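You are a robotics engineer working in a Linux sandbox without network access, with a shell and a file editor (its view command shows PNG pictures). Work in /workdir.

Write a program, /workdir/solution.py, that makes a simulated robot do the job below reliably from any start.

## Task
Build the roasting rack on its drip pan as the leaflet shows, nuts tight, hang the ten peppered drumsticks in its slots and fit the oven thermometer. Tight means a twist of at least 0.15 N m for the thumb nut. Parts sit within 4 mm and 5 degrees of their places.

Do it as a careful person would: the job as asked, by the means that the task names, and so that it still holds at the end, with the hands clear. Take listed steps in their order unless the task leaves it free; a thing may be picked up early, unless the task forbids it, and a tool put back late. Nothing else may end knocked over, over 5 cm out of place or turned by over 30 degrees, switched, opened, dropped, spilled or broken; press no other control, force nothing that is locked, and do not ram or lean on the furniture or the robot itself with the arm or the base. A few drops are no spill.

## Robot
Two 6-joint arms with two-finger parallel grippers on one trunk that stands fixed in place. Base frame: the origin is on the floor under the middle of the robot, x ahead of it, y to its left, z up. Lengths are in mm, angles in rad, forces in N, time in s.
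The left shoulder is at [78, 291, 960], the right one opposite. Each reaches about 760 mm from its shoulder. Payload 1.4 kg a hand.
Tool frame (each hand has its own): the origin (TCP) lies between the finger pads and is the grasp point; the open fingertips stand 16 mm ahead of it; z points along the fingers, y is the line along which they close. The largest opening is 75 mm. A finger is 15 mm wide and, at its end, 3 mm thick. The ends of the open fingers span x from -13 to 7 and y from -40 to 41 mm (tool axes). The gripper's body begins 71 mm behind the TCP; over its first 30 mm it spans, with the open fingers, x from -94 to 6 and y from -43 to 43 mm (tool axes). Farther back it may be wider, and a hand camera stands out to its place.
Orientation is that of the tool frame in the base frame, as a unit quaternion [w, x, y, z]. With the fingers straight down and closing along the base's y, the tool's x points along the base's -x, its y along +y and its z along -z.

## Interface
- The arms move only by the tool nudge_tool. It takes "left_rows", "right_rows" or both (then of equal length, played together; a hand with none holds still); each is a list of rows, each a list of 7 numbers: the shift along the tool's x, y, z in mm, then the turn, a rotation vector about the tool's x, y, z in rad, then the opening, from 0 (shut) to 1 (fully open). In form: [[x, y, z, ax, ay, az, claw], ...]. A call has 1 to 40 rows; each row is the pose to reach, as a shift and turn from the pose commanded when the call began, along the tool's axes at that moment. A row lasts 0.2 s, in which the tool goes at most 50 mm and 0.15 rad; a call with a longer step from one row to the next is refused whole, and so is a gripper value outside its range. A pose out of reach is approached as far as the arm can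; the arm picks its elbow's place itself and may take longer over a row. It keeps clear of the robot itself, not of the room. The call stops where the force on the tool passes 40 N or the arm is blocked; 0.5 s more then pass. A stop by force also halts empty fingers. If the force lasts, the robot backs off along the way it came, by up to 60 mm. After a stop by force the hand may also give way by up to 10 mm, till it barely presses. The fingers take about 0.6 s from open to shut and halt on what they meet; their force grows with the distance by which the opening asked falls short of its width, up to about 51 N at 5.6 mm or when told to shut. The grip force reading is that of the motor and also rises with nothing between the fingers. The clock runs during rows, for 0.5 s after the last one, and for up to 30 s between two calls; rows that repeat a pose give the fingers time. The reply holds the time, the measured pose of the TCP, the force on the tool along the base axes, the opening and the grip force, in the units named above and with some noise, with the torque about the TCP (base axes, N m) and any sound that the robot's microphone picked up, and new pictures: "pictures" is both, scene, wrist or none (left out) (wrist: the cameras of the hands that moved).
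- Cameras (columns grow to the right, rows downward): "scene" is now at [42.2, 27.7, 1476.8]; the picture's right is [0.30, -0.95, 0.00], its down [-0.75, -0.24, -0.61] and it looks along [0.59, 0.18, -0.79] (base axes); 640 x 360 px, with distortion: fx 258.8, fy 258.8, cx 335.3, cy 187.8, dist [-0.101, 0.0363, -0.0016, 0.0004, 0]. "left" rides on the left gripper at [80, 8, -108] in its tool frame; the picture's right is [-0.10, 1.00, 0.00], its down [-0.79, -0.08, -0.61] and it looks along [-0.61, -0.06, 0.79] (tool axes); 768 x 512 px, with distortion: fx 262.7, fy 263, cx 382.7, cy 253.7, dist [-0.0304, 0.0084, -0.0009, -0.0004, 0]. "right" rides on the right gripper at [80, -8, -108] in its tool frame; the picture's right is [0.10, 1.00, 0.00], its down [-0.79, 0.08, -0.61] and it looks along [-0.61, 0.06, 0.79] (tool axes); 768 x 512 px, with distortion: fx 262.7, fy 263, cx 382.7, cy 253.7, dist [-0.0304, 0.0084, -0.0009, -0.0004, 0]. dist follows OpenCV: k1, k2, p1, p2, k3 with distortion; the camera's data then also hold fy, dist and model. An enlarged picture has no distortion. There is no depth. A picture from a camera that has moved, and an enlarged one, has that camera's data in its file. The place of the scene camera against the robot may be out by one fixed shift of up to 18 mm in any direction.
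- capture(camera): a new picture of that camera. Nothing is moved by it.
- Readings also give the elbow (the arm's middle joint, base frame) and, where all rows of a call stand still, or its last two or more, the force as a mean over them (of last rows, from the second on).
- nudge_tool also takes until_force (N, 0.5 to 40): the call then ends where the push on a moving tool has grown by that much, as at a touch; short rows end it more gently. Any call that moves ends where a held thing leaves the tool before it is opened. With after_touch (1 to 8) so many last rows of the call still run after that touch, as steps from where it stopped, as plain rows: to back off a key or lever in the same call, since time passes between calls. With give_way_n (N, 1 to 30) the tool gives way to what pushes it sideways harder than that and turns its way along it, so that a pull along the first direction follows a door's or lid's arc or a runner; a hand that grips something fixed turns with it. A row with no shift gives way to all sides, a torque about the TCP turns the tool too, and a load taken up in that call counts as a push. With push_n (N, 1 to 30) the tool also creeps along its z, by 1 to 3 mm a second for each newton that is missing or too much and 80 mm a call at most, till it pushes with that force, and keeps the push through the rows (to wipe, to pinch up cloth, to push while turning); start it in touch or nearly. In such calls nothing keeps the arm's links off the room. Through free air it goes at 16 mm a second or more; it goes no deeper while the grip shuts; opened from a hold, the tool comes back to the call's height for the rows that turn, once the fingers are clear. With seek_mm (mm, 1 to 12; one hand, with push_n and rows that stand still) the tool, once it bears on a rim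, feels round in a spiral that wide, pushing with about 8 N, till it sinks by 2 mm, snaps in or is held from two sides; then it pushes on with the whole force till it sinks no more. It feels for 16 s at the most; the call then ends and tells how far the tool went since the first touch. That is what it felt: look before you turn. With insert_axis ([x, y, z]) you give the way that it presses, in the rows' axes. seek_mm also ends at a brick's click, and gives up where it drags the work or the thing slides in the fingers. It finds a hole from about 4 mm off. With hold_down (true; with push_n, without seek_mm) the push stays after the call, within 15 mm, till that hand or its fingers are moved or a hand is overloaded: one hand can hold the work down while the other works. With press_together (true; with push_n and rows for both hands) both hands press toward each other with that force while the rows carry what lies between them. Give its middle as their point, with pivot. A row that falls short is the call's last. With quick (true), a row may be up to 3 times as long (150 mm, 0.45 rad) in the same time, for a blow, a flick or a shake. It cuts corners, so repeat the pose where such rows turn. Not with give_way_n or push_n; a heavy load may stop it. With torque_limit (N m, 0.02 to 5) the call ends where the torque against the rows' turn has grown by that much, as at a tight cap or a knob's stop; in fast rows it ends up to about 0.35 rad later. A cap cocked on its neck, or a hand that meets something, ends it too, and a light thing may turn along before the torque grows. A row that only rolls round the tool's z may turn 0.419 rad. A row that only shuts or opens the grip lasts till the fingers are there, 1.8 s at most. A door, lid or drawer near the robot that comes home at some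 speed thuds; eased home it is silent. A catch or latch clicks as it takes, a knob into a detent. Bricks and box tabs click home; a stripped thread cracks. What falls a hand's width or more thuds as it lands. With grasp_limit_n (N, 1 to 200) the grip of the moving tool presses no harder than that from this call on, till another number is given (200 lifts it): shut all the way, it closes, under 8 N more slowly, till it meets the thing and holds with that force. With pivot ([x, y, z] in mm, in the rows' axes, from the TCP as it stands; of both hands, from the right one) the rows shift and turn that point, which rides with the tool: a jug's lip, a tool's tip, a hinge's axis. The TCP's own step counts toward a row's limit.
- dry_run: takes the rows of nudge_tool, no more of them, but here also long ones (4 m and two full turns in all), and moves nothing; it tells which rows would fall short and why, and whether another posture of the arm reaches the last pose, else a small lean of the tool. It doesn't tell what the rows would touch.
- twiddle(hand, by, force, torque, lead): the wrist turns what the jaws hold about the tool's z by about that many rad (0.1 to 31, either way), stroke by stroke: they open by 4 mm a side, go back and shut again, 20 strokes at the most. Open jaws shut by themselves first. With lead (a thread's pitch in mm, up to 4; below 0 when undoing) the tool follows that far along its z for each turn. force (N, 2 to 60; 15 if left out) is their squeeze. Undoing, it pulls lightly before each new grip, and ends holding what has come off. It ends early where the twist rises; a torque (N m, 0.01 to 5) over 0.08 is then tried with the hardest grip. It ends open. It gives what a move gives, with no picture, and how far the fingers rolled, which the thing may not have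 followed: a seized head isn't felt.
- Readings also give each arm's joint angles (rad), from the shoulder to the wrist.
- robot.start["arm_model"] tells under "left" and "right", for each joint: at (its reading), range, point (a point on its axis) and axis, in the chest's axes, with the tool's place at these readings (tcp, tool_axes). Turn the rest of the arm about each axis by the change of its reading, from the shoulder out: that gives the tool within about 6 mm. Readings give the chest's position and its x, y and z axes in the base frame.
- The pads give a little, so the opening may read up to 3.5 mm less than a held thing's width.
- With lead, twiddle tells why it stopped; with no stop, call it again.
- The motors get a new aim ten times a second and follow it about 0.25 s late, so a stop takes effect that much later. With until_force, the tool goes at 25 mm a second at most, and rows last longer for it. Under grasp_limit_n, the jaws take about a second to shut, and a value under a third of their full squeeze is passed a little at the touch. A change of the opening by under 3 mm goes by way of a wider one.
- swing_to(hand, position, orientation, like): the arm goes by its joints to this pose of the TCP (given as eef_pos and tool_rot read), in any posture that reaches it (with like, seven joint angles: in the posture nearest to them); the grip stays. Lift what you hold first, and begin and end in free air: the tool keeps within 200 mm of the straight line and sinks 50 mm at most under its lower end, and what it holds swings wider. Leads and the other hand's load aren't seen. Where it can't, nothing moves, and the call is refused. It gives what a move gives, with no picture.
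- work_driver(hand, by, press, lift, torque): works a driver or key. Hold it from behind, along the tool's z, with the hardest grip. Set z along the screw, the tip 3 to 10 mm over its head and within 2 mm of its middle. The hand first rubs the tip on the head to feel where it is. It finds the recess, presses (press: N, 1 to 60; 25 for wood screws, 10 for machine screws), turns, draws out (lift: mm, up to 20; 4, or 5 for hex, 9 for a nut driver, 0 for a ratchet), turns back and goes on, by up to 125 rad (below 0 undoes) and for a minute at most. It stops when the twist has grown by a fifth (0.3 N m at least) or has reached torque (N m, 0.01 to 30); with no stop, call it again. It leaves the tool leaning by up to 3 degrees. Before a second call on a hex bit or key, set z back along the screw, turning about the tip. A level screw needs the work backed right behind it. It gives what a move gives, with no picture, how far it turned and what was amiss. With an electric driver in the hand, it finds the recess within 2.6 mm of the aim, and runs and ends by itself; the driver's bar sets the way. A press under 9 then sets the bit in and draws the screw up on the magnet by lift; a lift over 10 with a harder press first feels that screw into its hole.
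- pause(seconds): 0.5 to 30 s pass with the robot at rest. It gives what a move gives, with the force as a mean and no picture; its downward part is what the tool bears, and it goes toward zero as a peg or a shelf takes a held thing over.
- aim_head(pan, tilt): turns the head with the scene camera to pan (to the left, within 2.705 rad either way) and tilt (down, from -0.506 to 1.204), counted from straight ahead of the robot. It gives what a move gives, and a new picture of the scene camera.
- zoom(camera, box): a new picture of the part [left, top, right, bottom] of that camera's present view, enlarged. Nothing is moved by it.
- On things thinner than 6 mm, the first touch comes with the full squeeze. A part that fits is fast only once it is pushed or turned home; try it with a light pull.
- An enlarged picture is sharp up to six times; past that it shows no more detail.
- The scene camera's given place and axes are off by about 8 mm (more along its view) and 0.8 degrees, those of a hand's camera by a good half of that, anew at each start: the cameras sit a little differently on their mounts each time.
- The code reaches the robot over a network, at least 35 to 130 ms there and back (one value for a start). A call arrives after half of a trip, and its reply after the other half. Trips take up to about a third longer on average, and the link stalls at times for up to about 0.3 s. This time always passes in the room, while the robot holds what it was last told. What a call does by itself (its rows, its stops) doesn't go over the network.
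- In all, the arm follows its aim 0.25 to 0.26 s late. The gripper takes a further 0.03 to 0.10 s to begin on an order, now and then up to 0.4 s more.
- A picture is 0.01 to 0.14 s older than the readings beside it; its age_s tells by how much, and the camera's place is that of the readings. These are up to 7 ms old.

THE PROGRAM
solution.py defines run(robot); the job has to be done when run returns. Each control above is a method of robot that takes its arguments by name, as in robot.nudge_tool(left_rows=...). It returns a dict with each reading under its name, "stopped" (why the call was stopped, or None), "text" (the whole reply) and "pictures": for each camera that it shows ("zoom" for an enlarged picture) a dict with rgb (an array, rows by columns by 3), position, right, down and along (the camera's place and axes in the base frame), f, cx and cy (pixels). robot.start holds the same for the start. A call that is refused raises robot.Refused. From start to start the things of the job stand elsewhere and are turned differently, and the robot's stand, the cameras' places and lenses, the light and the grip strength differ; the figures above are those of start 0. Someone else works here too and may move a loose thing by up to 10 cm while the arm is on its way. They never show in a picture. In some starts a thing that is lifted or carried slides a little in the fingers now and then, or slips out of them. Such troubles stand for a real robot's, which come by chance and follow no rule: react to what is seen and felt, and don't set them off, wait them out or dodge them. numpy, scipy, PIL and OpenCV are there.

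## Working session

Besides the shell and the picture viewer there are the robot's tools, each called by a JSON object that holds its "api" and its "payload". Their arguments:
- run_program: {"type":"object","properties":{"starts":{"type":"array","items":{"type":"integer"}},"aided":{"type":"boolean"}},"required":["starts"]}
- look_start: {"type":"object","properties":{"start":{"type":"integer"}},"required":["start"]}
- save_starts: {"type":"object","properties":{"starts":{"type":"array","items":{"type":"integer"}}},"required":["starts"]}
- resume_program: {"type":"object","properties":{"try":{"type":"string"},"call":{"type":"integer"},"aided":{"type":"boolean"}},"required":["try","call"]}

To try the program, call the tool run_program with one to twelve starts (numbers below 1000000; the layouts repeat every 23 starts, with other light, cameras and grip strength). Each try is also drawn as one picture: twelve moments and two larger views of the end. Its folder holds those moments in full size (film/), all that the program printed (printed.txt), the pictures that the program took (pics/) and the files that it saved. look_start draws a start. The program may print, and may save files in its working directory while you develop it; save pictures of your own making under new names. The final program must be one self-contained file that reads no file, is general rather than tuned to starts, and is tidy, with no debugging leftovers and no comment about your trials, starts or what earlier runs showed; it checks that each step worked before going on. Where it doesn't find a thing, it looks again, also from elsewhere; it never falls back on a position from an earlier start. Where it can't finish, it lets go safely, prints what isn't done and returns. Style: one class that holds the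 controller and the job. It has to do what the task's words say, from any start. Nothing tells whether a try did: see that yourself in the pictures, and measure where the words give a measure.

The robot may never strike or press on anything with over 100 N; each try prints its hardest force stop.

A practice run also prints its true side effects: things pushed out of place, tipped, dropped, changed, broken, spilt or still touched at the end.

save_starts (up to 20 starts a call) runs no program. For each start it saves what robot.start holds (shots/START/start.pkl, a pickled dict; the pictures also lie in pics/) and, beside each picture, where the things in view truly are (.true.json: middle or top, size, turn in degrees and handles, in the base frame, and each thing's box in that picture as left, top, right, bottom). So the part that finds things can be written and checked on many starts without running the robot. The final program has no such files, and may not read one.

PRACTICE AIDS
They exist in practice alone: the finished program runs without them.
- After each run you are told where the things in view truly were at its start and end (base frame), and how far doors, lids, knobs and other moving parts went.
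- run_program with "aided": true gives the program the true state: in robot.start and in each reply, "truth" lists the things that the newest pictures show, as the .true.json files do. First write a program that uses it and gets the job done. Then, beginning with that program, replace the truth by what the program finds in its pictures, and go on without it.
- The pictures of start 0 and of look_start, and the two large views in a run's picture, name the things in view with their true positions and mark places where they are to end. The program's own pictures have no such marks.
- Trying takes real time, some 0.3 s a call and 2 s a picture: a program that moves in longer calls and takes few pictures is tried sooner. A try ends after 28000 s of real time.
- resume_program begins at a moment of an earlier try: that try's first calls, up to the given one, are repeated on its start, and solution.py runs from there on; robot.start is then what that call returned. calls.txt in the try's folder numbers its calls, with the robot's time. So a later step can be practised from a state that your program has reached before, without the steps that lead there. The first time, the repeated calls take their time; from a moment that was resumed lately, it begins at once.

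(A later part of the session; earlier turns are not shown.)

```bash
cd /workdir/src; wc -l *; cat f_find.py
```

```text
   286 a_geo.py
   196 b_vis.py
   465 c_parts.py
   304 d_arm.py
   246 e_look.py
   243 f_find.py
   476 g_handle.py
   166 h_job.py
     4 z_run.py
  2386 total
    # Finding the parts

    def known(self, kind, fitted=False):
        return [part for part in self.parts if part.kind is kind and part.fitted == fitted and part.pose is not None]

    def missing(self, kind):
        return kind.count - sum(part.kind is kind for part in self.parts)

    def occupant(self, kind, goal, fitted=True):
        """The part of this kind that stands at a goal, if any."""
        return next((part for part in self.known(kind, fitted)
                     if part.pose[2, 2] > 0.9 and np.linalg.norm(part.pose[:3, 3] - goal[:3, 3]) < 26), None)

    def forget(self, parts):
        self.parts = [part for part in self.parts if not any(part is other for other in parts)]

    def give_up(self, part):
        """Takes a part off the record, and keeps the head from finding it at that spot again for a while."""
        self.vain_spots.append((part.kind.name, middle_of(part.kind, part.pose)))
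        self.forget([part])

    def ground(self, low, high, step=4.0):
        """Spots on whatever a part can lie on, between two corners."""
        x, y = grid(*(np.arange(low[k], high[k], step) for k in (0, 1)))
        on_pan, on_mat = np.c_[x, y], placed(inverse(self.mat), np.c_[x, y, 0 * x])[:, :2]
        under = [(np.abs(on_pan) < PAN_HALF).all(1), (np.abs(on_mat) < MAT_HALF).all(1), ((on_mat > TABLE[0]) & (on_mat < TABLE[1])).all(1)]
        spots = np.c_[x, y, np.select(under, [PAN_FLOOR, MAT_TOP, TABLE_TOP])]
        on_plate = spots[(np.abs(on_pan) < PLATE_HALF).all(1)] * [1, 1, 0] + PLATE_TOP * UP
        spots = np.vstack([spots[np.any(under, 0)]] + [on_plate for _ in self.known(PLATE, fitted=True)])
        return spots[distances(spots + 20 * UP, self.obstacles["leaflet"]) > 0]

    def unexplained(self, view, but):
        """The view with the edges of the pan and the leaflet, and the parts on record but for these, masked out."""
        walls = np.vstack([rectangle_edges((0, 0, z), np.subtract(PAN_HALF, inward), 4, 10)
                           for z, inward in ((PAN_RIM, 1), (PAN_RIM - 8, 3), (PAN_FLOOR, 7), (MAT_TOP, 2))]
                          + [edges_at(self.mat @ self.leaflet, line_edges((0, -215, 0), (0, 215, 0), 100))])
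        balls = np.vstack([np.c_[walls[:, :3], np.full(len(walls), 4.5)], np.c_[CORNERS, np.full((4, 2), (770, 18))]])
        balls = balls[in_sight(view.pose[:3, 3], balls[:, :3], self.plate_boxes())]
        for part in self.parts:
            if part.pose is not None and not any(part is other for other in but) and not (part.kind is PLATE and part.fitted):
                balls = np.vstack([balls, part_balls(part.kind, part.pose) + [0, 0, 0, 3 + 12 * (part.kind is PLATE)]])
        return Record(**{**vars(view), "mask": cover(view.mask.copy(), view, balls[:, :3], balls[:, 3])})

    def plate_boxes(self):
        return [each for plate in self.known(PLATE, fitted=True) for each in part_boxes(PLATE, plate.pose)]

    def sighted(self, view, kind, spots, most, but=()):
        """Poses of parts in a view that are neither on record, but for these, nor in each other's way."""
        others, found = self.boxes(skip=FIXTURES + tuple(but)), []
        spots = spots[in_sight(view.pose[:3, 3], spots + 12 * UP, self.plate_boxes())]

        def candidates():
            if kind is LEG:
                yield from (standing_leg(view, holder, 0.18) for holder in self.mat @ HOLDERS)
                yield from (standing_leg(view, socket, 0.02) for socket in SOCKETS)
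            rest = self.unexplained(view, but)
            for fit in search(rest, kind, spots, self.random, most):
                if fit.score > kind.distinct and fit.share > 0.55:
                    yield lying_leg(rest, fit.pose) if kind is LEG else fit.pose

        for pose in candidates():
            balls = None if pose is None else part_balls(kind, pose)
            if pose is not None and (distances(balls[:, :3], others) > 0.4 * balls[:, 3]).all():
                found, others = found + [pose], others + part_boxes(kind, pose)
                if len(found) == most:
                    break
        return found

    def take_stock(self, view, kind, spots):
        """Puts the missing parts of a kind that a view shows on record."""
        if self.missing(kind):
            self.parts += [part_at(kind, pose) for pose in self.sighted(view, kind, spots, self.missing(kind))]

    def overview(self, kinds):
        """Looks over the table with the head, for the missing parts of these kinds."""
        self.park()
        corners = placed(self.mat, corners_of((*np.subtract(TABLE[0], 25), TABLE_TOP), (*TABLE[1], TABLE_TOP + 40)))
        view = self.panorama(corners)
        for kind in kinds:
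            spots = self.ground(corners.min(0), corners.max(0))
            for name, spot in self.vain_spots:
                spots = spots[(np.linalg.norm(spots[:, :2] - spot[:2], axis=1) > (60 if kind is THERMOMETER else 20)) | (name != kind.name)]
            self.take_stock(view, kind, spots)

    def aim_hand(self, point, aside=0.0):
        """Brings a hand's camera to where it sees a point from about this far aside; returns that hand, if any."""
        turned_by, lean, distance = grid(np.arange(-90, 91, 15) * DEG, np.arange(-20, 50, 15) * DEG, (200, 260, 320))
        options = []
        for hand in HANDS:
            way = point - self.shoulder(hand)[:3, 3]
            eyes = self.arms[hand].mount[:3, 3] + distance[:, None] * np.array([-0.35, 0, 0.94])
            tools = frame(point, pointing(np.arctan2(way[1], way[0]) + turned_by, lean)) @ frame(-eyes)
            costs = self.strain(hand, tools[:, None], self.boxes(), FULL_OPENING, least=7.9)
            costs += 2 * np.abs(turned_by - aside) + np.abs(lean) + distance / 200 + np.linalg.norm(way) / 300
            options.append((costs.min(), hand, tools[costs.argmin()]))
        cost, hand, tool = min(options, key=lambda option: option[0])
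        if cost == np.inf:
            return None
        self.park(but=hand)
        self.arms[hand].opening = FULL_OPENING
        self.travel(hand, tool)
        return hand

    def find(self, kinds):
        """Looks for the missing parts of these kinds: with the head, then with the hands, till one of the first is found.

        The hands look where one was lost, behind the post, and then everywhere."""
        if any(self.missing(kind) for kind in kinds):
            self.overview(kinds)
        spots = [spot for name, spot in self.vain_spots if name == kinds[0].name][-3:]
        spots += [post.pose[:3, 3] + 35 * unit(post.pose[:3, 3] * [1, 1, 0] + self.site[:3, 3]) for post in self.known(POST)]
        for spot in spots + [np.array([x, y, MAT_TOP]) for y in (-430, -200, 0, 200, 430) for x in (150, -90)]:
            for aside in (0.8, -0.8):
                hand = not self.known(kinds[0]) and self.aim_hand(spot, aside)
                if hand:
                    view = self.look(hand)
                    for reach in (45, 170):
                        for kind in kinds:
                            self.take_stock(view, kind, self.ground(spot - reach, spot + reach))
        if not self.known(kinds[0]):
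            self.vain_spots = []

    def close_look(self, hand, part):
        """Finds a part again from the hand above it; False if it is not near its place on record."""
        view = self.look(hand)
        kind, middle, around = part.kind, middle_of(part.kind, part.pose), self.boxes(skip=UNSEEN + (part,))
        if kind is DRUMSTICK and part.pose[2, 2] > 0.7 and part.pose[2, 3] > PLATE_TOP - 15:
            fit = self.sight_fitted(part, hand, view)
            part.pose = fit.pose if fit.score > kind.plain else part.pose
            return True
        reach = 26 if kind is THERMOMETER else 14
        near = self.enlarged(hand, view, surroundings(kind, part.pose, reach))
        fits = [refit(near, kind, part.pose, resting_spread(kind), around, self.random)]
        if kind in (NUT, THERMOMETER):
            spots = self.ground(middle - reach, middle + reach, reach / 7)
            fits += search(near, kind, spots[np.abs(spots[:, 2] - middle[2]) < 45], self.random, 1)
        scores = pose_scores(near, edge_field(near.soft, near.scale), kind, np.array([fit.pose for fit in fits]), 2.5)
        fit = fits[np.argmax(scores + [fit.share for fit in fits])]
        if kind is NUT or kind is THERMOMETER and fit.pose[2, 2] < -0.9:
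            level = fit_part([near], kind, rested(kind, fit.pose), resting_spread(kind) * np.diag([1, 1, 4, 0.1, 0.1, 1]), around)
            fit = level if level.share > fit.share - 0.2 else fit
        if fit.hits > 15 and fit.share > kind.match:
            part.pose = shifted(fit.pose, max(0, TABLE_TOP + 1 - fit.pose[2, 3]) * (kind is THERMOMETER) * UP)
            return True
        for pose in self.sighted(view, kind, self.ground(middle - 130, middle + 130), 1, but=(part,)):
            part.pose = pose
            return False
        self.give_up(part)
        raise Trouble("a %s is no longer where it was" % kind.name)

    def sight_plate(self, hand, view):
        """Measures how the plate lies in a hand, from the head, which has not moved since the view. Gives the places of its holes."""
        self.check_grip(hand)
        pose = self.held(hand)
        near = self.enlarged("scene", view, placed(pose, corners_of((-170, -85, 0), (170, 85, 0))))
        fit = refit(near, PLATE, pose, np.diag([3, 3, 2.5, 0.02, 0.02, 0.03]) ** 2, (), self.random)
        if fit.share > 0.5:
            self.arms[hand].hold = inverse(self.tool(hand)) @ fit.pose
        return placed(self.held(hand), HOLES * np.sign(pose[0, 0]))

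    def sight_mouth(self, hand, view, place):
        """The held part's place, by where the hand's camera, which has not moved since the view, sees what it slips into or over."""
        kind = self.arms[hand].part.kind
        mouth = shifted(place, kind.depth * UP)
        edges = edges_at(mouth, kind.mouth(placed(inverse(mouth), [view.pose[:3, 3]])[0], 1.5))
        near = self.enlarged(hand, view, placed(mouth, corners_of((-22, -22, -22), (22, 22, 10))))
        shifts = np.array(grid(*[np.arange(-6, 6.1, 0.5)] * 2, [0])).T
        scores = edge_scores(near, edge_field(near.soft, near.scale), edges_at(frame(shifts), edges))
        fit = fit_edges([near], lambda shift, _: edges_at(frame(shift), edges), [2, 2, 1], (3, 2, 2),
                        shifts[np.argmax(scores - 0.002 * (shifts ** 2).sum(1))])
        if fit.share > 0.5:
            return shifted(place, fit.values)
        self.survey(RACK)
        return place

    def check_hold(self, hand):
        """Measures how the part lies between the fingers; returns the view."""
        self.check_grip(hand)
        arm = self.arms[hand]
        kind, view = arm.part.kind, self.look(hand)
        camera, near = ("scene", self.survey(RACK)) if kind is THERMOMETER and end_on(kind, arm.hold) else (hand, view)
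        tool, fingers = self.tool(hand), finger_boxes(arm.width)
        hold = inverse(tool) @ self.held(hand)
        if kind is not DRUMSTICK:
            lower, margin = (12, 22) if kind is LEG else (0, 10)
            near = self.enlarged(camera, near, surroundings(kind, tool @ hold @ frame(-lower * UP), margin))
        near = Record(**{**vars(near), "pose": inverse(tool) @ near.pose, "mask": None})
        # The part can slide along the pads, most of all downward, and turn about the point where they meet it.
        lever = middle_of(kind, hold) - [0, 0, 8]
        slopes = np.block([[np.eye(3), np.cross(np.eye(3), lever).T], [np.zeros((3, 3)), np.eye(3)]])
        spread = slopes @ np.diag([1.5, 0.7, 1.5, 0.012, 0.04, 0.02]) ** 2 @ slopes.T
        if kind is DRUMSTICK:
            arm.hold = fit_part([near], kind, swung(near, hold), spread, fingers).pose
            return view
        fit = refit(near, kind, hold, spread, fingers, self.random)
        for slip in range(-6, 40 if kind is LEG else 10, 3) if fit.share < 0.85 and kind is not THERMOMETER else ():
            slipped = fit_part([near], kind, shifted(hold, -slip * tool[2, :3] * [1, 0, 1]), spread, fingers)
            fit = slipped if slipped.share > fit.share + 0.06 else fit
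        if fit.share > 0.45:
            arm.hold = fit.pose
        if kind is LEG:
            slid = slid_out(near, arm.hold)
            if slid is not None:
                arm.hold = fit_part([near], kind, hold @ frame((slid - hold)[:3, 3] @ hold[:3, 2] * UP), spread, fingers).pose
            arm.hold = fit_part([near], kind, traced_to_foot(near, arm.hold), spread / 9, fingers, (2, 2)).pose
        return view

    def sight_fitted(self, part, camera, view):
        """Fits a part that should be in its place, from a camera that has not moved since the view."""
        kind = part.kind
        near = self.enlarged(camera, view, surroundings(kind, part.pose, 12))
        return fit_in_place(near, kind, part.pose, self.boxes(skip=UNSEEN + (part,)), self.random)

    def rack_view(self):
        self.park()
        return self.survey(RACK)

    def confirm(self, part, goal):
        """Makes sure that a part is in its place; what the head's camera doubts, a hand's camera settles."""
        kind, tolerance = part.kind, part.kind.tolerance + part.allowance

        def miss(fit):
            offset = (fit.pose[:3, 3] - goal[:3, 3]) * [1, 1, kind is not NUT]
            return np.linalg.norm(offset) if fit.score > kind.plain else np.inf

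        fit = self.sight_fitted(part, "scene", self.rack_view())
        hand = miss(fit) > tolerance and self.aim_hand(placed(part.pose, [kind.holds.heights[0] * UP])[0])
        if hand:
            fit = min(fit, self.sight_fitted(part, hand, self.look(hand)), key=miss)
        if miss(fit) == np.inf:
            self.forget([part])
            raise Trouble("a %s is not in its place" % kind.name)
        if miss(fit) > tolerance:
            part.pose, part.fitted, part.allowance = fit.pose, False, part.allowance + 0.4
            raise Trouble("a %s sits %.1f mm off its place" % (kind.name, miss(fit)))
        return fit

    def reclaim(self, kind, goal):
        """Takes a missing part on record again if the head sees it in its place after all."""
        part = part_at(kind, goal, fitted=True)
        if self.sight_fitted(part, "scene", self.rack_view()).score > kind.plain:
            self.parts.append(part)
            self.confirm(part, goal)
```

```bash
cd /workdir/src; cat a_geo.py h_job.py z_run.py
```

```text
"""Builds the drumstick roaster: legs, plate, thumb nuts, drumsticks and thermometer.

All places are kept in the site frame, which goes with the drip pan: its origin lies on the floor
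under the pan's middle, x runs along the pan away from the robot and z points up.
Lengths are in mm, angles in rad.
Every hand picture is matched to the edges of the kit, which keeps a model of each arm's errors
up to date; moves are planned through that model against boxes that stand for the things around.
"""
from contextlib import suppress
from types import SimpleNamespace as Record

import cv2
import numpy as np
from scipy.sparse.csgraph import dijkstra
from scipy.spatial.transform import Rotation

DEG = np.pi / 180
UP = np.array([0., 0., 1.])
HANDS = ("left", "right")

# The arm: six joints, mirrored so that both arms share one set of equations.
MIRROR = {"left": -1, "right": 1}
SHOULDER = {"left": np.array([60., 300., 960.]), "right": np.array([60., -300., 960.])}
JOINT_AXES = (2, 1, 1, 1, 0, 2)
JOINT_OFFSETS = np.array([[0, 0, 0], [20, 0, 0], [0, 0, 264], [-60, 0, 245], [0, 0, 74], [0, 0, 0.]])
TOOL_OFFSET = np.array([44, 0, 166.3])
FOREARM, FOREARM_BEND = np.hypot(60, 245), np.arctan2(60, 245)
JOINT_LOW = np.array([-2.583, -1.535, FOREARM_BEND + 0.2, -1.535, -1.535, -2.059])
JOINT_HIGH = np.array([2.583, 2.059, 3.054, 1.535, 1.535, 2.059])
LINK_MASSES = ((1, 1.47, (0, 0, 132)), (2, 0.98, (-30, 0, 122)), (3, 0.47, (0, 0, 37)),
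               (4, 0.4, (0, 0, 20)), (5, 0.5, (5, 0, 85)))
FULL_OPENING, JAW_ROOM, REGRASP_COST = 75.0, 16.0, 1.5
CAMERA_PLACE, CAMERA_AXIS = np.array([80., 0, -108]), np.array([-0.61, 0, 0.79])

# The arm's errors, as (usual value, spread). Per joint, in degrees: offset, sag per N m, slack
# that gravity takes up, slack behind the motor, and a part that changes from pose to pose.
# Then the shift of the shoulder, and the shift and turn of the camera on its mount.
ERROR_PRIOR = np.hstack([
    np.array([[0, -0.7, 0.7, 0.7, 0, 0], [1.0, 0.8, 0.8, 2.5, 1.5, 2.5]]) * DEG,
    np.array([[0, 0.07, -0.05, 0.5, 1, 0], [0, 0.02, 0.15, 0.3, 1.5, 0]]) * DEG,
    np.array([[0, 0, 0, 0.12, 0.15, 0.6], [0, 0, 0, 0.1, 0.25, 0.5]]) * DEG,
    np.array([[-0.14, -0.07, -0.03, -0.03, -0.1, -0.07], [0.04, 0.04, 0.03, 0.03, 0.04, 0.04]]) * DEG,
    np.array([[0, 0, 0, 0, 0, 0], [0.07, 0.06, 0.08, 0.12, 0.15, 0.2]]) * DEG,
    [[0, 0, 0], [14, 12, 7]],
    [[0, 0, 0], [4, 4, 4]],
    np.array([[0, 0, 0], [0.5, 0.5, 0.5]]) * DEG])
PASSING, SHOULDER_SHIFT, MOUNT = slice(24, 30), slice(30, 33), slice(33, 39)

# Postures for measuring them: degrees aside from the pan, reach, height, and the lean, roll and tilt of the hand.
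VIEWPOINTS = np.array([[0, 330, 1010, 5, 0, 0], [25, 380, 990, 12, 55, 0], [-5, 330, 990, 5, -50, 0],
                       [15, 470, 985, 40, 10, 0], [30, 330, 980, 0, 20, 25], [0, 400, 985, 20, -10, -20]])
HEAD = np.array([20., 0, 1480])

# The kit.
TABLE_TOP, MAT_TOP, PAN_FLOOR, PAN_RIM, SOCKET_TOP = 740.0, 749.8, 754.0, 768.8, 779.1
MAT_HALF, PAN_HALF, PLATE_HALF = (170, 440), (166.5, 92.5), (158, 70)
CORNERS = np.array([[143., 45], [143, -45], [-143, 45], [-143, -45]])
HOLES = np.c_[CORNERS, np.zeros(4)]
LEG_HALF, LEG_LENGTH, STUD_LENGTH = 6.0, 150.0, 16.0
PLATE_THICKNESS, BOSS_RADIUS, BOSS_HEIGHT = 3.0, 12.0, 27.0
PLATE_TOP = PAN_FLOOR + LEG_LENGTH + PLATE_THICKNESS
SLOTS, SLOT_SEAT = np.array([108., 54, 0, -54, -108]), 44.5
KNUCKLE, STEM_LENGTH = 8.0, 68.0
THREAD_LENGTH, THREAD_PITCH, NUT_OPENING = 6.3, 1.0, 42.0
TABLE = (-210, -590), (350, 520)
MAT_COLOUR = np.array([1.61, 1, 0.96])

# Turning a nut: the squeeze that runs it down to the last bit of the thread, the squeeze that turns it on,
# and the twist, in N m over the arm's own friction, that it must resist then.
RUNNING_SQUEEZE, LAST_THREAD, TESTING_SQUEEZE, TIGHT_TWIST = 18, 0.62, 36, 0.22
# The squeeze under which a drumstick swings straight.
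LOOSE_SQUEEZE = 1.5
# The ground is taken to lie a little lower than it does, so that fingertips may brush it.
BRUSH, ATTEMPTS = 3.5, 8


def frame(origin=(0, 0, 0), axes=np.eye(3)):
    """Pose matrices from origins and axes, of which either may be a stack."""
    origin, axes = np.asarray(origin, float), np.asarray(axes, float)
    pose = np.zeros(np.broadcast_shapes(origin.shape[:-1], axes.shape[:-2]) + (4, 4))
    pose[..., :3, :3], pose[..., :3, 3], pose[..., 3, 3] = axes, origin, 1
    return pose


def inverse(pose):
    return np.linalg.inv(pose)


def placed(pose, points):
    return np.asarray(points, float) @ np.swapaxes(pose[..., :3, :3], -1, -2) + pose[..., None, :3, 3]


def turn(vector):
    vector = np.array(vector, float)
    return Rotation.from_rotvec(vector.reshape(-1, 3)).as_matrix().reshape(vector.shape + (3,))


def turn_of(axes):
    return Rotation.from_matrix(axes).as_rotvec()


def spin(axis, angle):
    """Turns about the x, y or z axis."""
    i, j = (axis + 1) % 3, (axis + 2) % 3
    axes = np.zeros(np.shape(angle) + (3, 3))
    axes[..., axis, axis] = 1
    axes[..., i, i] = axes[..., j, j] = np.cos(angle)
    axes[..., j, i], axes[..., i, j] = np.sin(angle), -np.sin(angle)
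    return axes


def shifted(pose, shift):
    return frame(pose[..., :3, 3] + shift, pose[..., :3, :3])


def nudged(pose, change):
    """The pose shifted, and turned about its own origin, along the outer axes."""
    return frame(pose[:3, 3] + change[:3], turn(change[3:6]) @ pose[:3, :3])


def difference(goal, pose):
    return np.r_[goal[:3, 3] - pose[:3, 3], turn_of(goal[:3, :3] @ pose[:3, :3].T)]


def between(start, goal, count):
    change = difference(goal, start)
    return np.array([nudged(start, change * k / count) for k in range(1, count + 1)])


def pointing(heading, lean):
    """Tool axes with level jaws: the fingers point down, leant forward along the heading."""
    return spin(2, heading) @ spin(1, np.pi - np.asarray(lean))


def heading_of(tool):
    return np.arctan2(-tool[0, 1], tool[1, 1])


def lean_of(tool):
    return np.arctan2(-tool[2, 0], -tool[2, 2])


def unit(vectors):
    return vectors / np.maximum(np.linalg.norm(vectors, axis=-1, keepdims=True), 1e-9)


def grid(*values):
    return [column.ravel() for column in np.meshgrid(*values, indexing="ij")]


def eased(count):
    """Shares of a way that is gone in about this many rows, with a gentle start and end."""
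    return np.r_[0.4, np.arange(1, count) + 0.2, count, count + 0.4] / (count + 0.4)


def over_pan(points):
    return (np.abs(points[..., :2]) < np.add(PAN_HALF, 15)).all(-1)


def link_frames(joints):
    """The frames of the six links and the tool, from the shoulder."""
    frames, pose = [], np.eye(4)
    for k in range(6):
        pose = pose @ frame(JOINT_OFFSETS[k], spin(JOINT_AXES[k], joints[..., k]))
        frames.append(pose)
    return frames + [pose @ frame(TOOL_OFFSET)]


def joints_for(tool):
    """The joint angles for tool poses given from the shoulder; NaN where out of reach."""
    wrist = tool[..., :3, 3] - tool[..., :3, :3] @ TOOL_OFFSET
    swing = np.arctan2(wrist[..., 1], wrist[..., 0])
    axes = spin(2, -swing) @ tool[..., :3, :3]
    pitch = (np.arctan2(axes[..., 0, 2], axes[..., 2, 2]) + np.pi / 4) % (2 * np.pi) - np.pi / 4
    out = np.hypot(wrist[..., 0], wrist[..., 1]) - 20 - 74 * np.sin(pitch)
    height = wrist[..., 2] - 74 * np.cos(pitch)
    cosine = (out ** 2 + height ** 2 - 264 ** 2 - FOREARM ** 2) / (2 * 264 * FOREARM)
    bend = np.arccos(np.where(np.abs(cosine) <= 1, cosine, np.nan))
    upper = np.arctan2(out, height) - np.arctan2(FOREARM * np.sin(bend), 264 + FOREARM * cosine)
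    elbow = bend + FOREARM_BEND
    return np.stack([swing, upper, elbow, pitch - upper - elbow, -np.arcsin(np.clip(axes[..., 1, 2], -1, 1)),
                     np.arctan2(axes[..., 1, 0], axes[..., 1, 1])], -1)


def joint_margin(joints):
    """How far the joints are from their ends; near full stretch, 100 mm of reach to spare count as 1 rad."""
    spare = 0.645 * ((joints[..., 2] - FOREARM_BEND) ** 2 - 0.04)
    return np.nan_to_num(np.minimum(np.minimum(joints - JOINT_LOW, JOINT_HIGH - joints).min(-1), spare), nan=-1)


def gravity_torques(joints, load):
    frames = link_frames(joints)
    torques = np.zeros(joints.shape)
    for link, mass, centre in LINK_MASSES + ((6, load, (0, 0, 0)),):
        centre = placed(frames[link], [centre])[..., 0, :]
        for k in range(min(link, 5) + 1):
            moment = np.cross(centre - frames[k][..., :3, 3], -9.81e-3 * mass * UP)
            torques[..., k] += (moment * frames[k][..., :3, JOINT_AXES[k]]).sum(-1)
    return torques


def friction_play(torques):
    """How far each joint trails its command while it moves."""
    return np.array([3, 4.5, 6, 8, 8, 7]) * 1e-3 + np.abs(torques) * np.array([0, 0.9, 0.9, 1.5, 0, 0]) * 1e-3


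def load_lead(joints, load):
    """How far a load pulls each joint from its command."""
    return (gravity_torques(joints, 0) - gravity_torques(joints, load)) / np.array([150, 150, 130, 80, 40, 40])


def balls_along(start, end, radius, count):
    return np.c_[np.linspace(start, end, count), np.full(count, radius)]


def gripper_balls(hand, opening):
    """Balls (x, y, z, radius) that fill the hand, in the tool frame."""
    balls = []
    for z, thickness, back, count in ((14, 3.4, -5, 3), (8, 4, -10, 3), (2, 5, -16, 4), (-5, 7, -22, 4),
                                      (-13, 9, -29, 4), (-22, 13, -37, 4), (-33, 18, -50, 4), (-52, 32, -92, 4)):
        radius = thickness / 2
        for y in (-opening / 2 - radius, opening / 2 + radius):
            balls.append(balls_along((6 - radius, y, z), (back + radius, y, z), radius, count))
    balls += [balls_along((-80, y, -84), (-8, y, -84), 17, 4) for y in (-30, 0, 30)]
    balls += [balls_along((-44, 0, -112), (-44, 0, -166), 32, 3), balls_along((-4, 0, -120), (64, 0, -120), 9, 6),
              [[85, -8 * MIRROR[hand], -116, 17]]]
    return np.vstack(balls)


ARM_BALLS = ((2, balls_along((-55, 0, 30), (-60, 0, 245), 42, 5)),
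             (3, np.array([[0, 0, 37, 38], [-58, 0, 74, 40], [-20, 0, 74, 36]])))


def box(pose, half, radius=0.0):
    """An obstacle: a box of these half sizes, swollen by a radius."""
    extent = np.abs(pose[:3, :3]) @ half + radius
    return Record(into=inverse(pose), half=np.array(half, float), radius=radius, low=pose[:3, 3] - extent, high=pose[:3, 3] + extent)


def corners_of(low, high):
    return np.array(grid(*zip(low, high)), float).T


def block(low, high, pose=np.eye(4)):
    low, high = np.array(low, float), np.array(high, float)
    return box(pose @ frame((low + high) / 2), (high - low) / 2)


def robot_boxes(chest):
    """The trunk, its front and the neck, from a pose midway between the shoulders."""
    return [box(chest @ frame(middle), half)
            for middle, half in (((-60, 0, -260), (150, 380, 270)), ((0, 0, -315), (115, 200, 200)), ((-60, 0, 240), (90, 60, 400)))]


def pan_boxes():
    x, y = PAN_HALF
    return ([block((-x, -y, TABLE_TOP), (x, y, PAN_FLOOR))]
            + [block((-x, side - 2, TABLE_TOP), (x, side + 2, PAN_RIM)) for side in (2 - y, y - 2)]
            + [block((end - 2, -y, TABLE_TOP), (end + 2, y, PAN_RIM)) for end in (2 - x, x - 2)])


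def distances(points, boxes, most=75.0):
    """From each point, of a list or a stack of lists, to the nearest box."""
    nearest = np.full(points.shape[:-1], most)
    lists = points.reshape(-1, *points.shape[-2:])
    low, high = lists.min(0, initial=1e4) - most, lists.max(0, initial=-1e4) + most
    for each in boxes:
        near = ((high > each.low) & (low < each.high)).all(1)
        if near.any():
            excess = np.abs(points[..., near, :] @ each.into[:3, :3].T + each.into[:3, 3]) - each.half
            outside, deepest = np.maximum(excess, 0), np.maximum(np.maximum(excess[..., 0], excess[..., 1]), excess[..., 2])
            gap = np.sqrt(np.einsum("...i,...i", outside, outside)) + np.minimum(deepest, 0) - each.radius
            nearest[..., near] = np.minimum(nearest[..., near], gap)
    return nearest


def in_sight(eye, points, boxes):
    """Which points no box hides from the eye."""
    if not len(boxes):
        return np.ones(len(points), bool)
    into, reach = np.array([each.into for each in boxes]), np.array([[each.half + each.radius] for each in boxes])
    start = placed(into, [eye])
    span = placed(into, points) - start + 1e-9
    first, second = (-reach - start) / span, (reach - start) / span
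    enter, leave = np.minimum(first, second).max(2), np.maximum(first, second).min(2)
    return ~((enter < leave) & (leave > 0) & (enter < 1 - 4 / np.linalg.norm(span, axis=2))).any(0)

    # The job

    def get_ready(self):
        """Finds the kit and measures the errors of both arms."""
        self.parts, self.obstacles = [], {}
        for hand in HANDS:
            pose = self.tool(hand)
            pose[2, 3] = max(pose[2, 3], 1005)
            self.slide(hand, pose, step=30)
        self.park()
        self.find_site()
        self.place_room()
        self.overview((PLATE, DRUMSTICK, LEG, POST, THERMOMETER, NUT))
        self.obstacles["unexplored"] = [block((-210, -600, 700), (600, 600, 920))]
        for hand in HANDS:
            self.calibrate(hand)
            self.park()
        del self.obstacles["unexplored"]
        self.place_room()

    def make_room(self):
        """Takes nuts that lie close to the pan, where the rack would bar the way to them, to a free place."""
        for _ in range(6):
            close = [nut for nut in self.known(NUT) if distances(nut.pose[None, :3, 3], self.obstacles["pan"])[0] < 38]
            move = close and self.move_aside(close[0], frame((0, 0, MAT_TOP)))
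            if not move:
                break
            if self.reach_for(move):
                self.pick_up(move)
                self.set_down(move.hand, move.end, move.place)
        self.forget(self.known(NUT))

    def push_in(self, kind, goal):
        """Fits a leg, a nut or the thermometer, which go into their places from above."""
        hand, tool = self.bring(kind, goal)
        self.mate(hand, goal, tool)
        self.confirm(self.let_go(hand, goal, fitted=True), goal)

    def fit_plate(self, goal):
        """Puts the plate over the four studs, with the head's camera watching it; where a stud stops it, it is tried elsewhere."""
        on_studs, misses = shifted(goal, STUD_LENGTH * UP), []
        hand, tool = self.bring(PLATE, goal)
        self.travel(hand, shifted(self.carrying(hand, on_studs, tool), 24 * UP))
        view = self.face(RACK)
        self.sight_plate(hand, view)

        def sunk(depth):
            return self.sight_plate(hand, view)[:, 2].max() < on_studs[2, 3] - depth

        for _ in range(15):
            aim = nudged(on_studs, best_guess(self.random, goal[:3, 3] - view.pose[:3, 3], HOLES, misses))
            for _ in range(4):
                tool = self.carrying(hand, aim, tool)
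                self.settle(hand, shifted(tool, 5 * UP), 0, tries=1)
                holes = self.sight_plate(hand, view)
                if np.linalg.norm((holes - placed(aim, HOLES) - 5 * UP) * [1, 1, 0.2], axis=1).max() < 0.75:
                    break
            misses.append((holes - placed(on_studs, HOLES))[:, :2])
            for start, end, depth in ((5, -10, 5.5), (-10, -STUD_LENGTH - 6, STUD_LENGTH - 3.5)):
                self.plumb(hand, tool, start, end)
                if not sunk(depth):
                    self.wiggle(hand, shifted(tool, end * UP))
                    if not sunk(depth):
                        break
            else:
                self.confirm(self.let_go(hand, goal, fitted=True), goal)
                self.forget(self.known(THERMOMETER))
                return
            self.plumb(hand, tool, end, 14, step=5)
        raise Trouble("the plate does not go over the studs")

    def hang_drumstick(self, goal):
        """Gets a drumstick to hang straight, slides its shank into the slot from the side, and sets its knuckle down on the plate."""
        hand, tool = self.bring(DRUMSTICK, goal)
        arm, outward = self.arms[hand], np.array([0, np.sign(goal[1, 3]), 0])
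        if np.linalg.norm(self.held(hand)[:3, 3] - goal[:3, 3]) < 35:
            tool = self.carrying(hand, goal, self.tool(hand))
        else:
            tool = self.straightened(hand, goal, tool)
            self.glide(hand, shifted(tool, 62 * outward + 16 * UP))
            if (tool @ arm.hold)[2, 2] < np.cos(8 * DEG):
                for squeeze in (LOOSE_SQUEEZE, LOOSE_SQUEEZE, DRUMSTICK.squeeze):
                    self.set_jaws(hand, 0, squeeze)
            tool = self.straightened(hand, goal, tool)
            if (tool @ arm.hold)[2, 2] < np.cos(14 * DEG):
                raise Trouble("a drumstick hangs askew")
            self.slide(hand, shifted(tool, 38 * outward + 16 * UP), step=8)
        # Let go, a drumstick that hangs askew slides toward its thick end; any drumstick tends to slide outward.
        aim = shifted(tool, 20 * (tool @ arm.hold)[:3, 2] * [1, 1, 0] - 0.7 * outward)

        def miss():
            return np.linalg.norm(knuckle_of((self.tool(hand) - aim) @ arm.hold)[:2])

        for lift in (15, 19, 12, 17):
            self.slide(hand, shifted(tool, lift * UP), step=6)
            self.look(hand)
            if miss() < 11:
                self.settle(hand, shifted(aim, 1.5 * UP), 1.0, [knuckle_of(arm.hold)], height=0.5)
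                self.check_grip(hand)
                if miss() < 5:
                    return self.confirm(self.let_go(hand, frame(goal[:3, 3], spin(2, heading_of(tool))), fitted=True), goal)
                self.slide(hand, shifted(self.tool(hand), 15 * UP), step=6)
            self.slide(hand, shifted(tool, 38 * outward + 18 * UP), step=8)
        raise Trouble("a drumstick does not go into its slot")

    def done(self, kind, goal):
        part = self.occupant(kind, goal)
        return part is not None and (kind is not NUT or part.tight)

    def fit(self, kind, goal):
        """Does one step of the leaflet."""
        if self.occupant(kind, goal):
            self.confirm(self.occupant(kind, goal), goal)
        elif kind in (PLATE, DRUMSTICK, THERMOMETER) and self.missing(kind):
            self.reclaim(kind, goal)
        if not self.occupant(kind, goal):
            self.find((NUT, THERMOMETER) if kind is NUT else (kind,))
            if kind is PLATE:
                self.fit_plate(goal)
            elif kind is DRUMSTICK:
                self.hang_drumstick(goal)
            else:
                self.push_in(kind, shifted(goal, THREAD_LENGTH * UP) if kind is NUT else goal)
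        if kind is NUT:
            self.tighten(self.occupant(NUT, goal), goal)

    def inspect(self):
        """Looks over the finished rack; a part that is not in its place goes off the record of what is done."""
        for kind, goal in STEPS[len(CORNERS):]:
            self.confirm(self.occupant(kind, goal), goal)
        self.park()

    def insist(self, step, *arguments):
        """Does a step, and after a trouble clears the hands and does it again."""
        for arm in self.arms.values():
            arm.spurned = []
        for attempts_left in reversed(range(ATTEMPTS)):
            try:
                return step(*arguments)
            except self.troubles:
                self.recover()
                if not attempts_left:
                    raise

    def complete(self):
        for kind, goal in STEPS:
            if not self.done(kind, goal):
                self.insist(self.fit, kind, goal)

    def work(self):
        try:
            self.insist(self.get_ready)
            with suppress(*self.troubles):
                self.insist(self.make_room)
            self.complete()
            for _ in range(ATTEMPTS):
                with suppress(*self.troubles):
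                    self.inspect()
                    print("The rack is built, with its nuts tight, the drumsticks hung and the thermometer fitted.")
                    return
                self.complete()
            raise Trouble("the rack does not pass its last inspection")
        except self.troubles as trouble:
            left = [kind.name for kind, goal in STEPS if not self.done(kind, goal)]
            print("Stopped, since %s. Not done: %s." % (trouble, ", ".join("%d %s" % (left.count(name), name) for name in dict.fromkeys(left))))


def run(robot):
    RackBuilder(robot).work()
```

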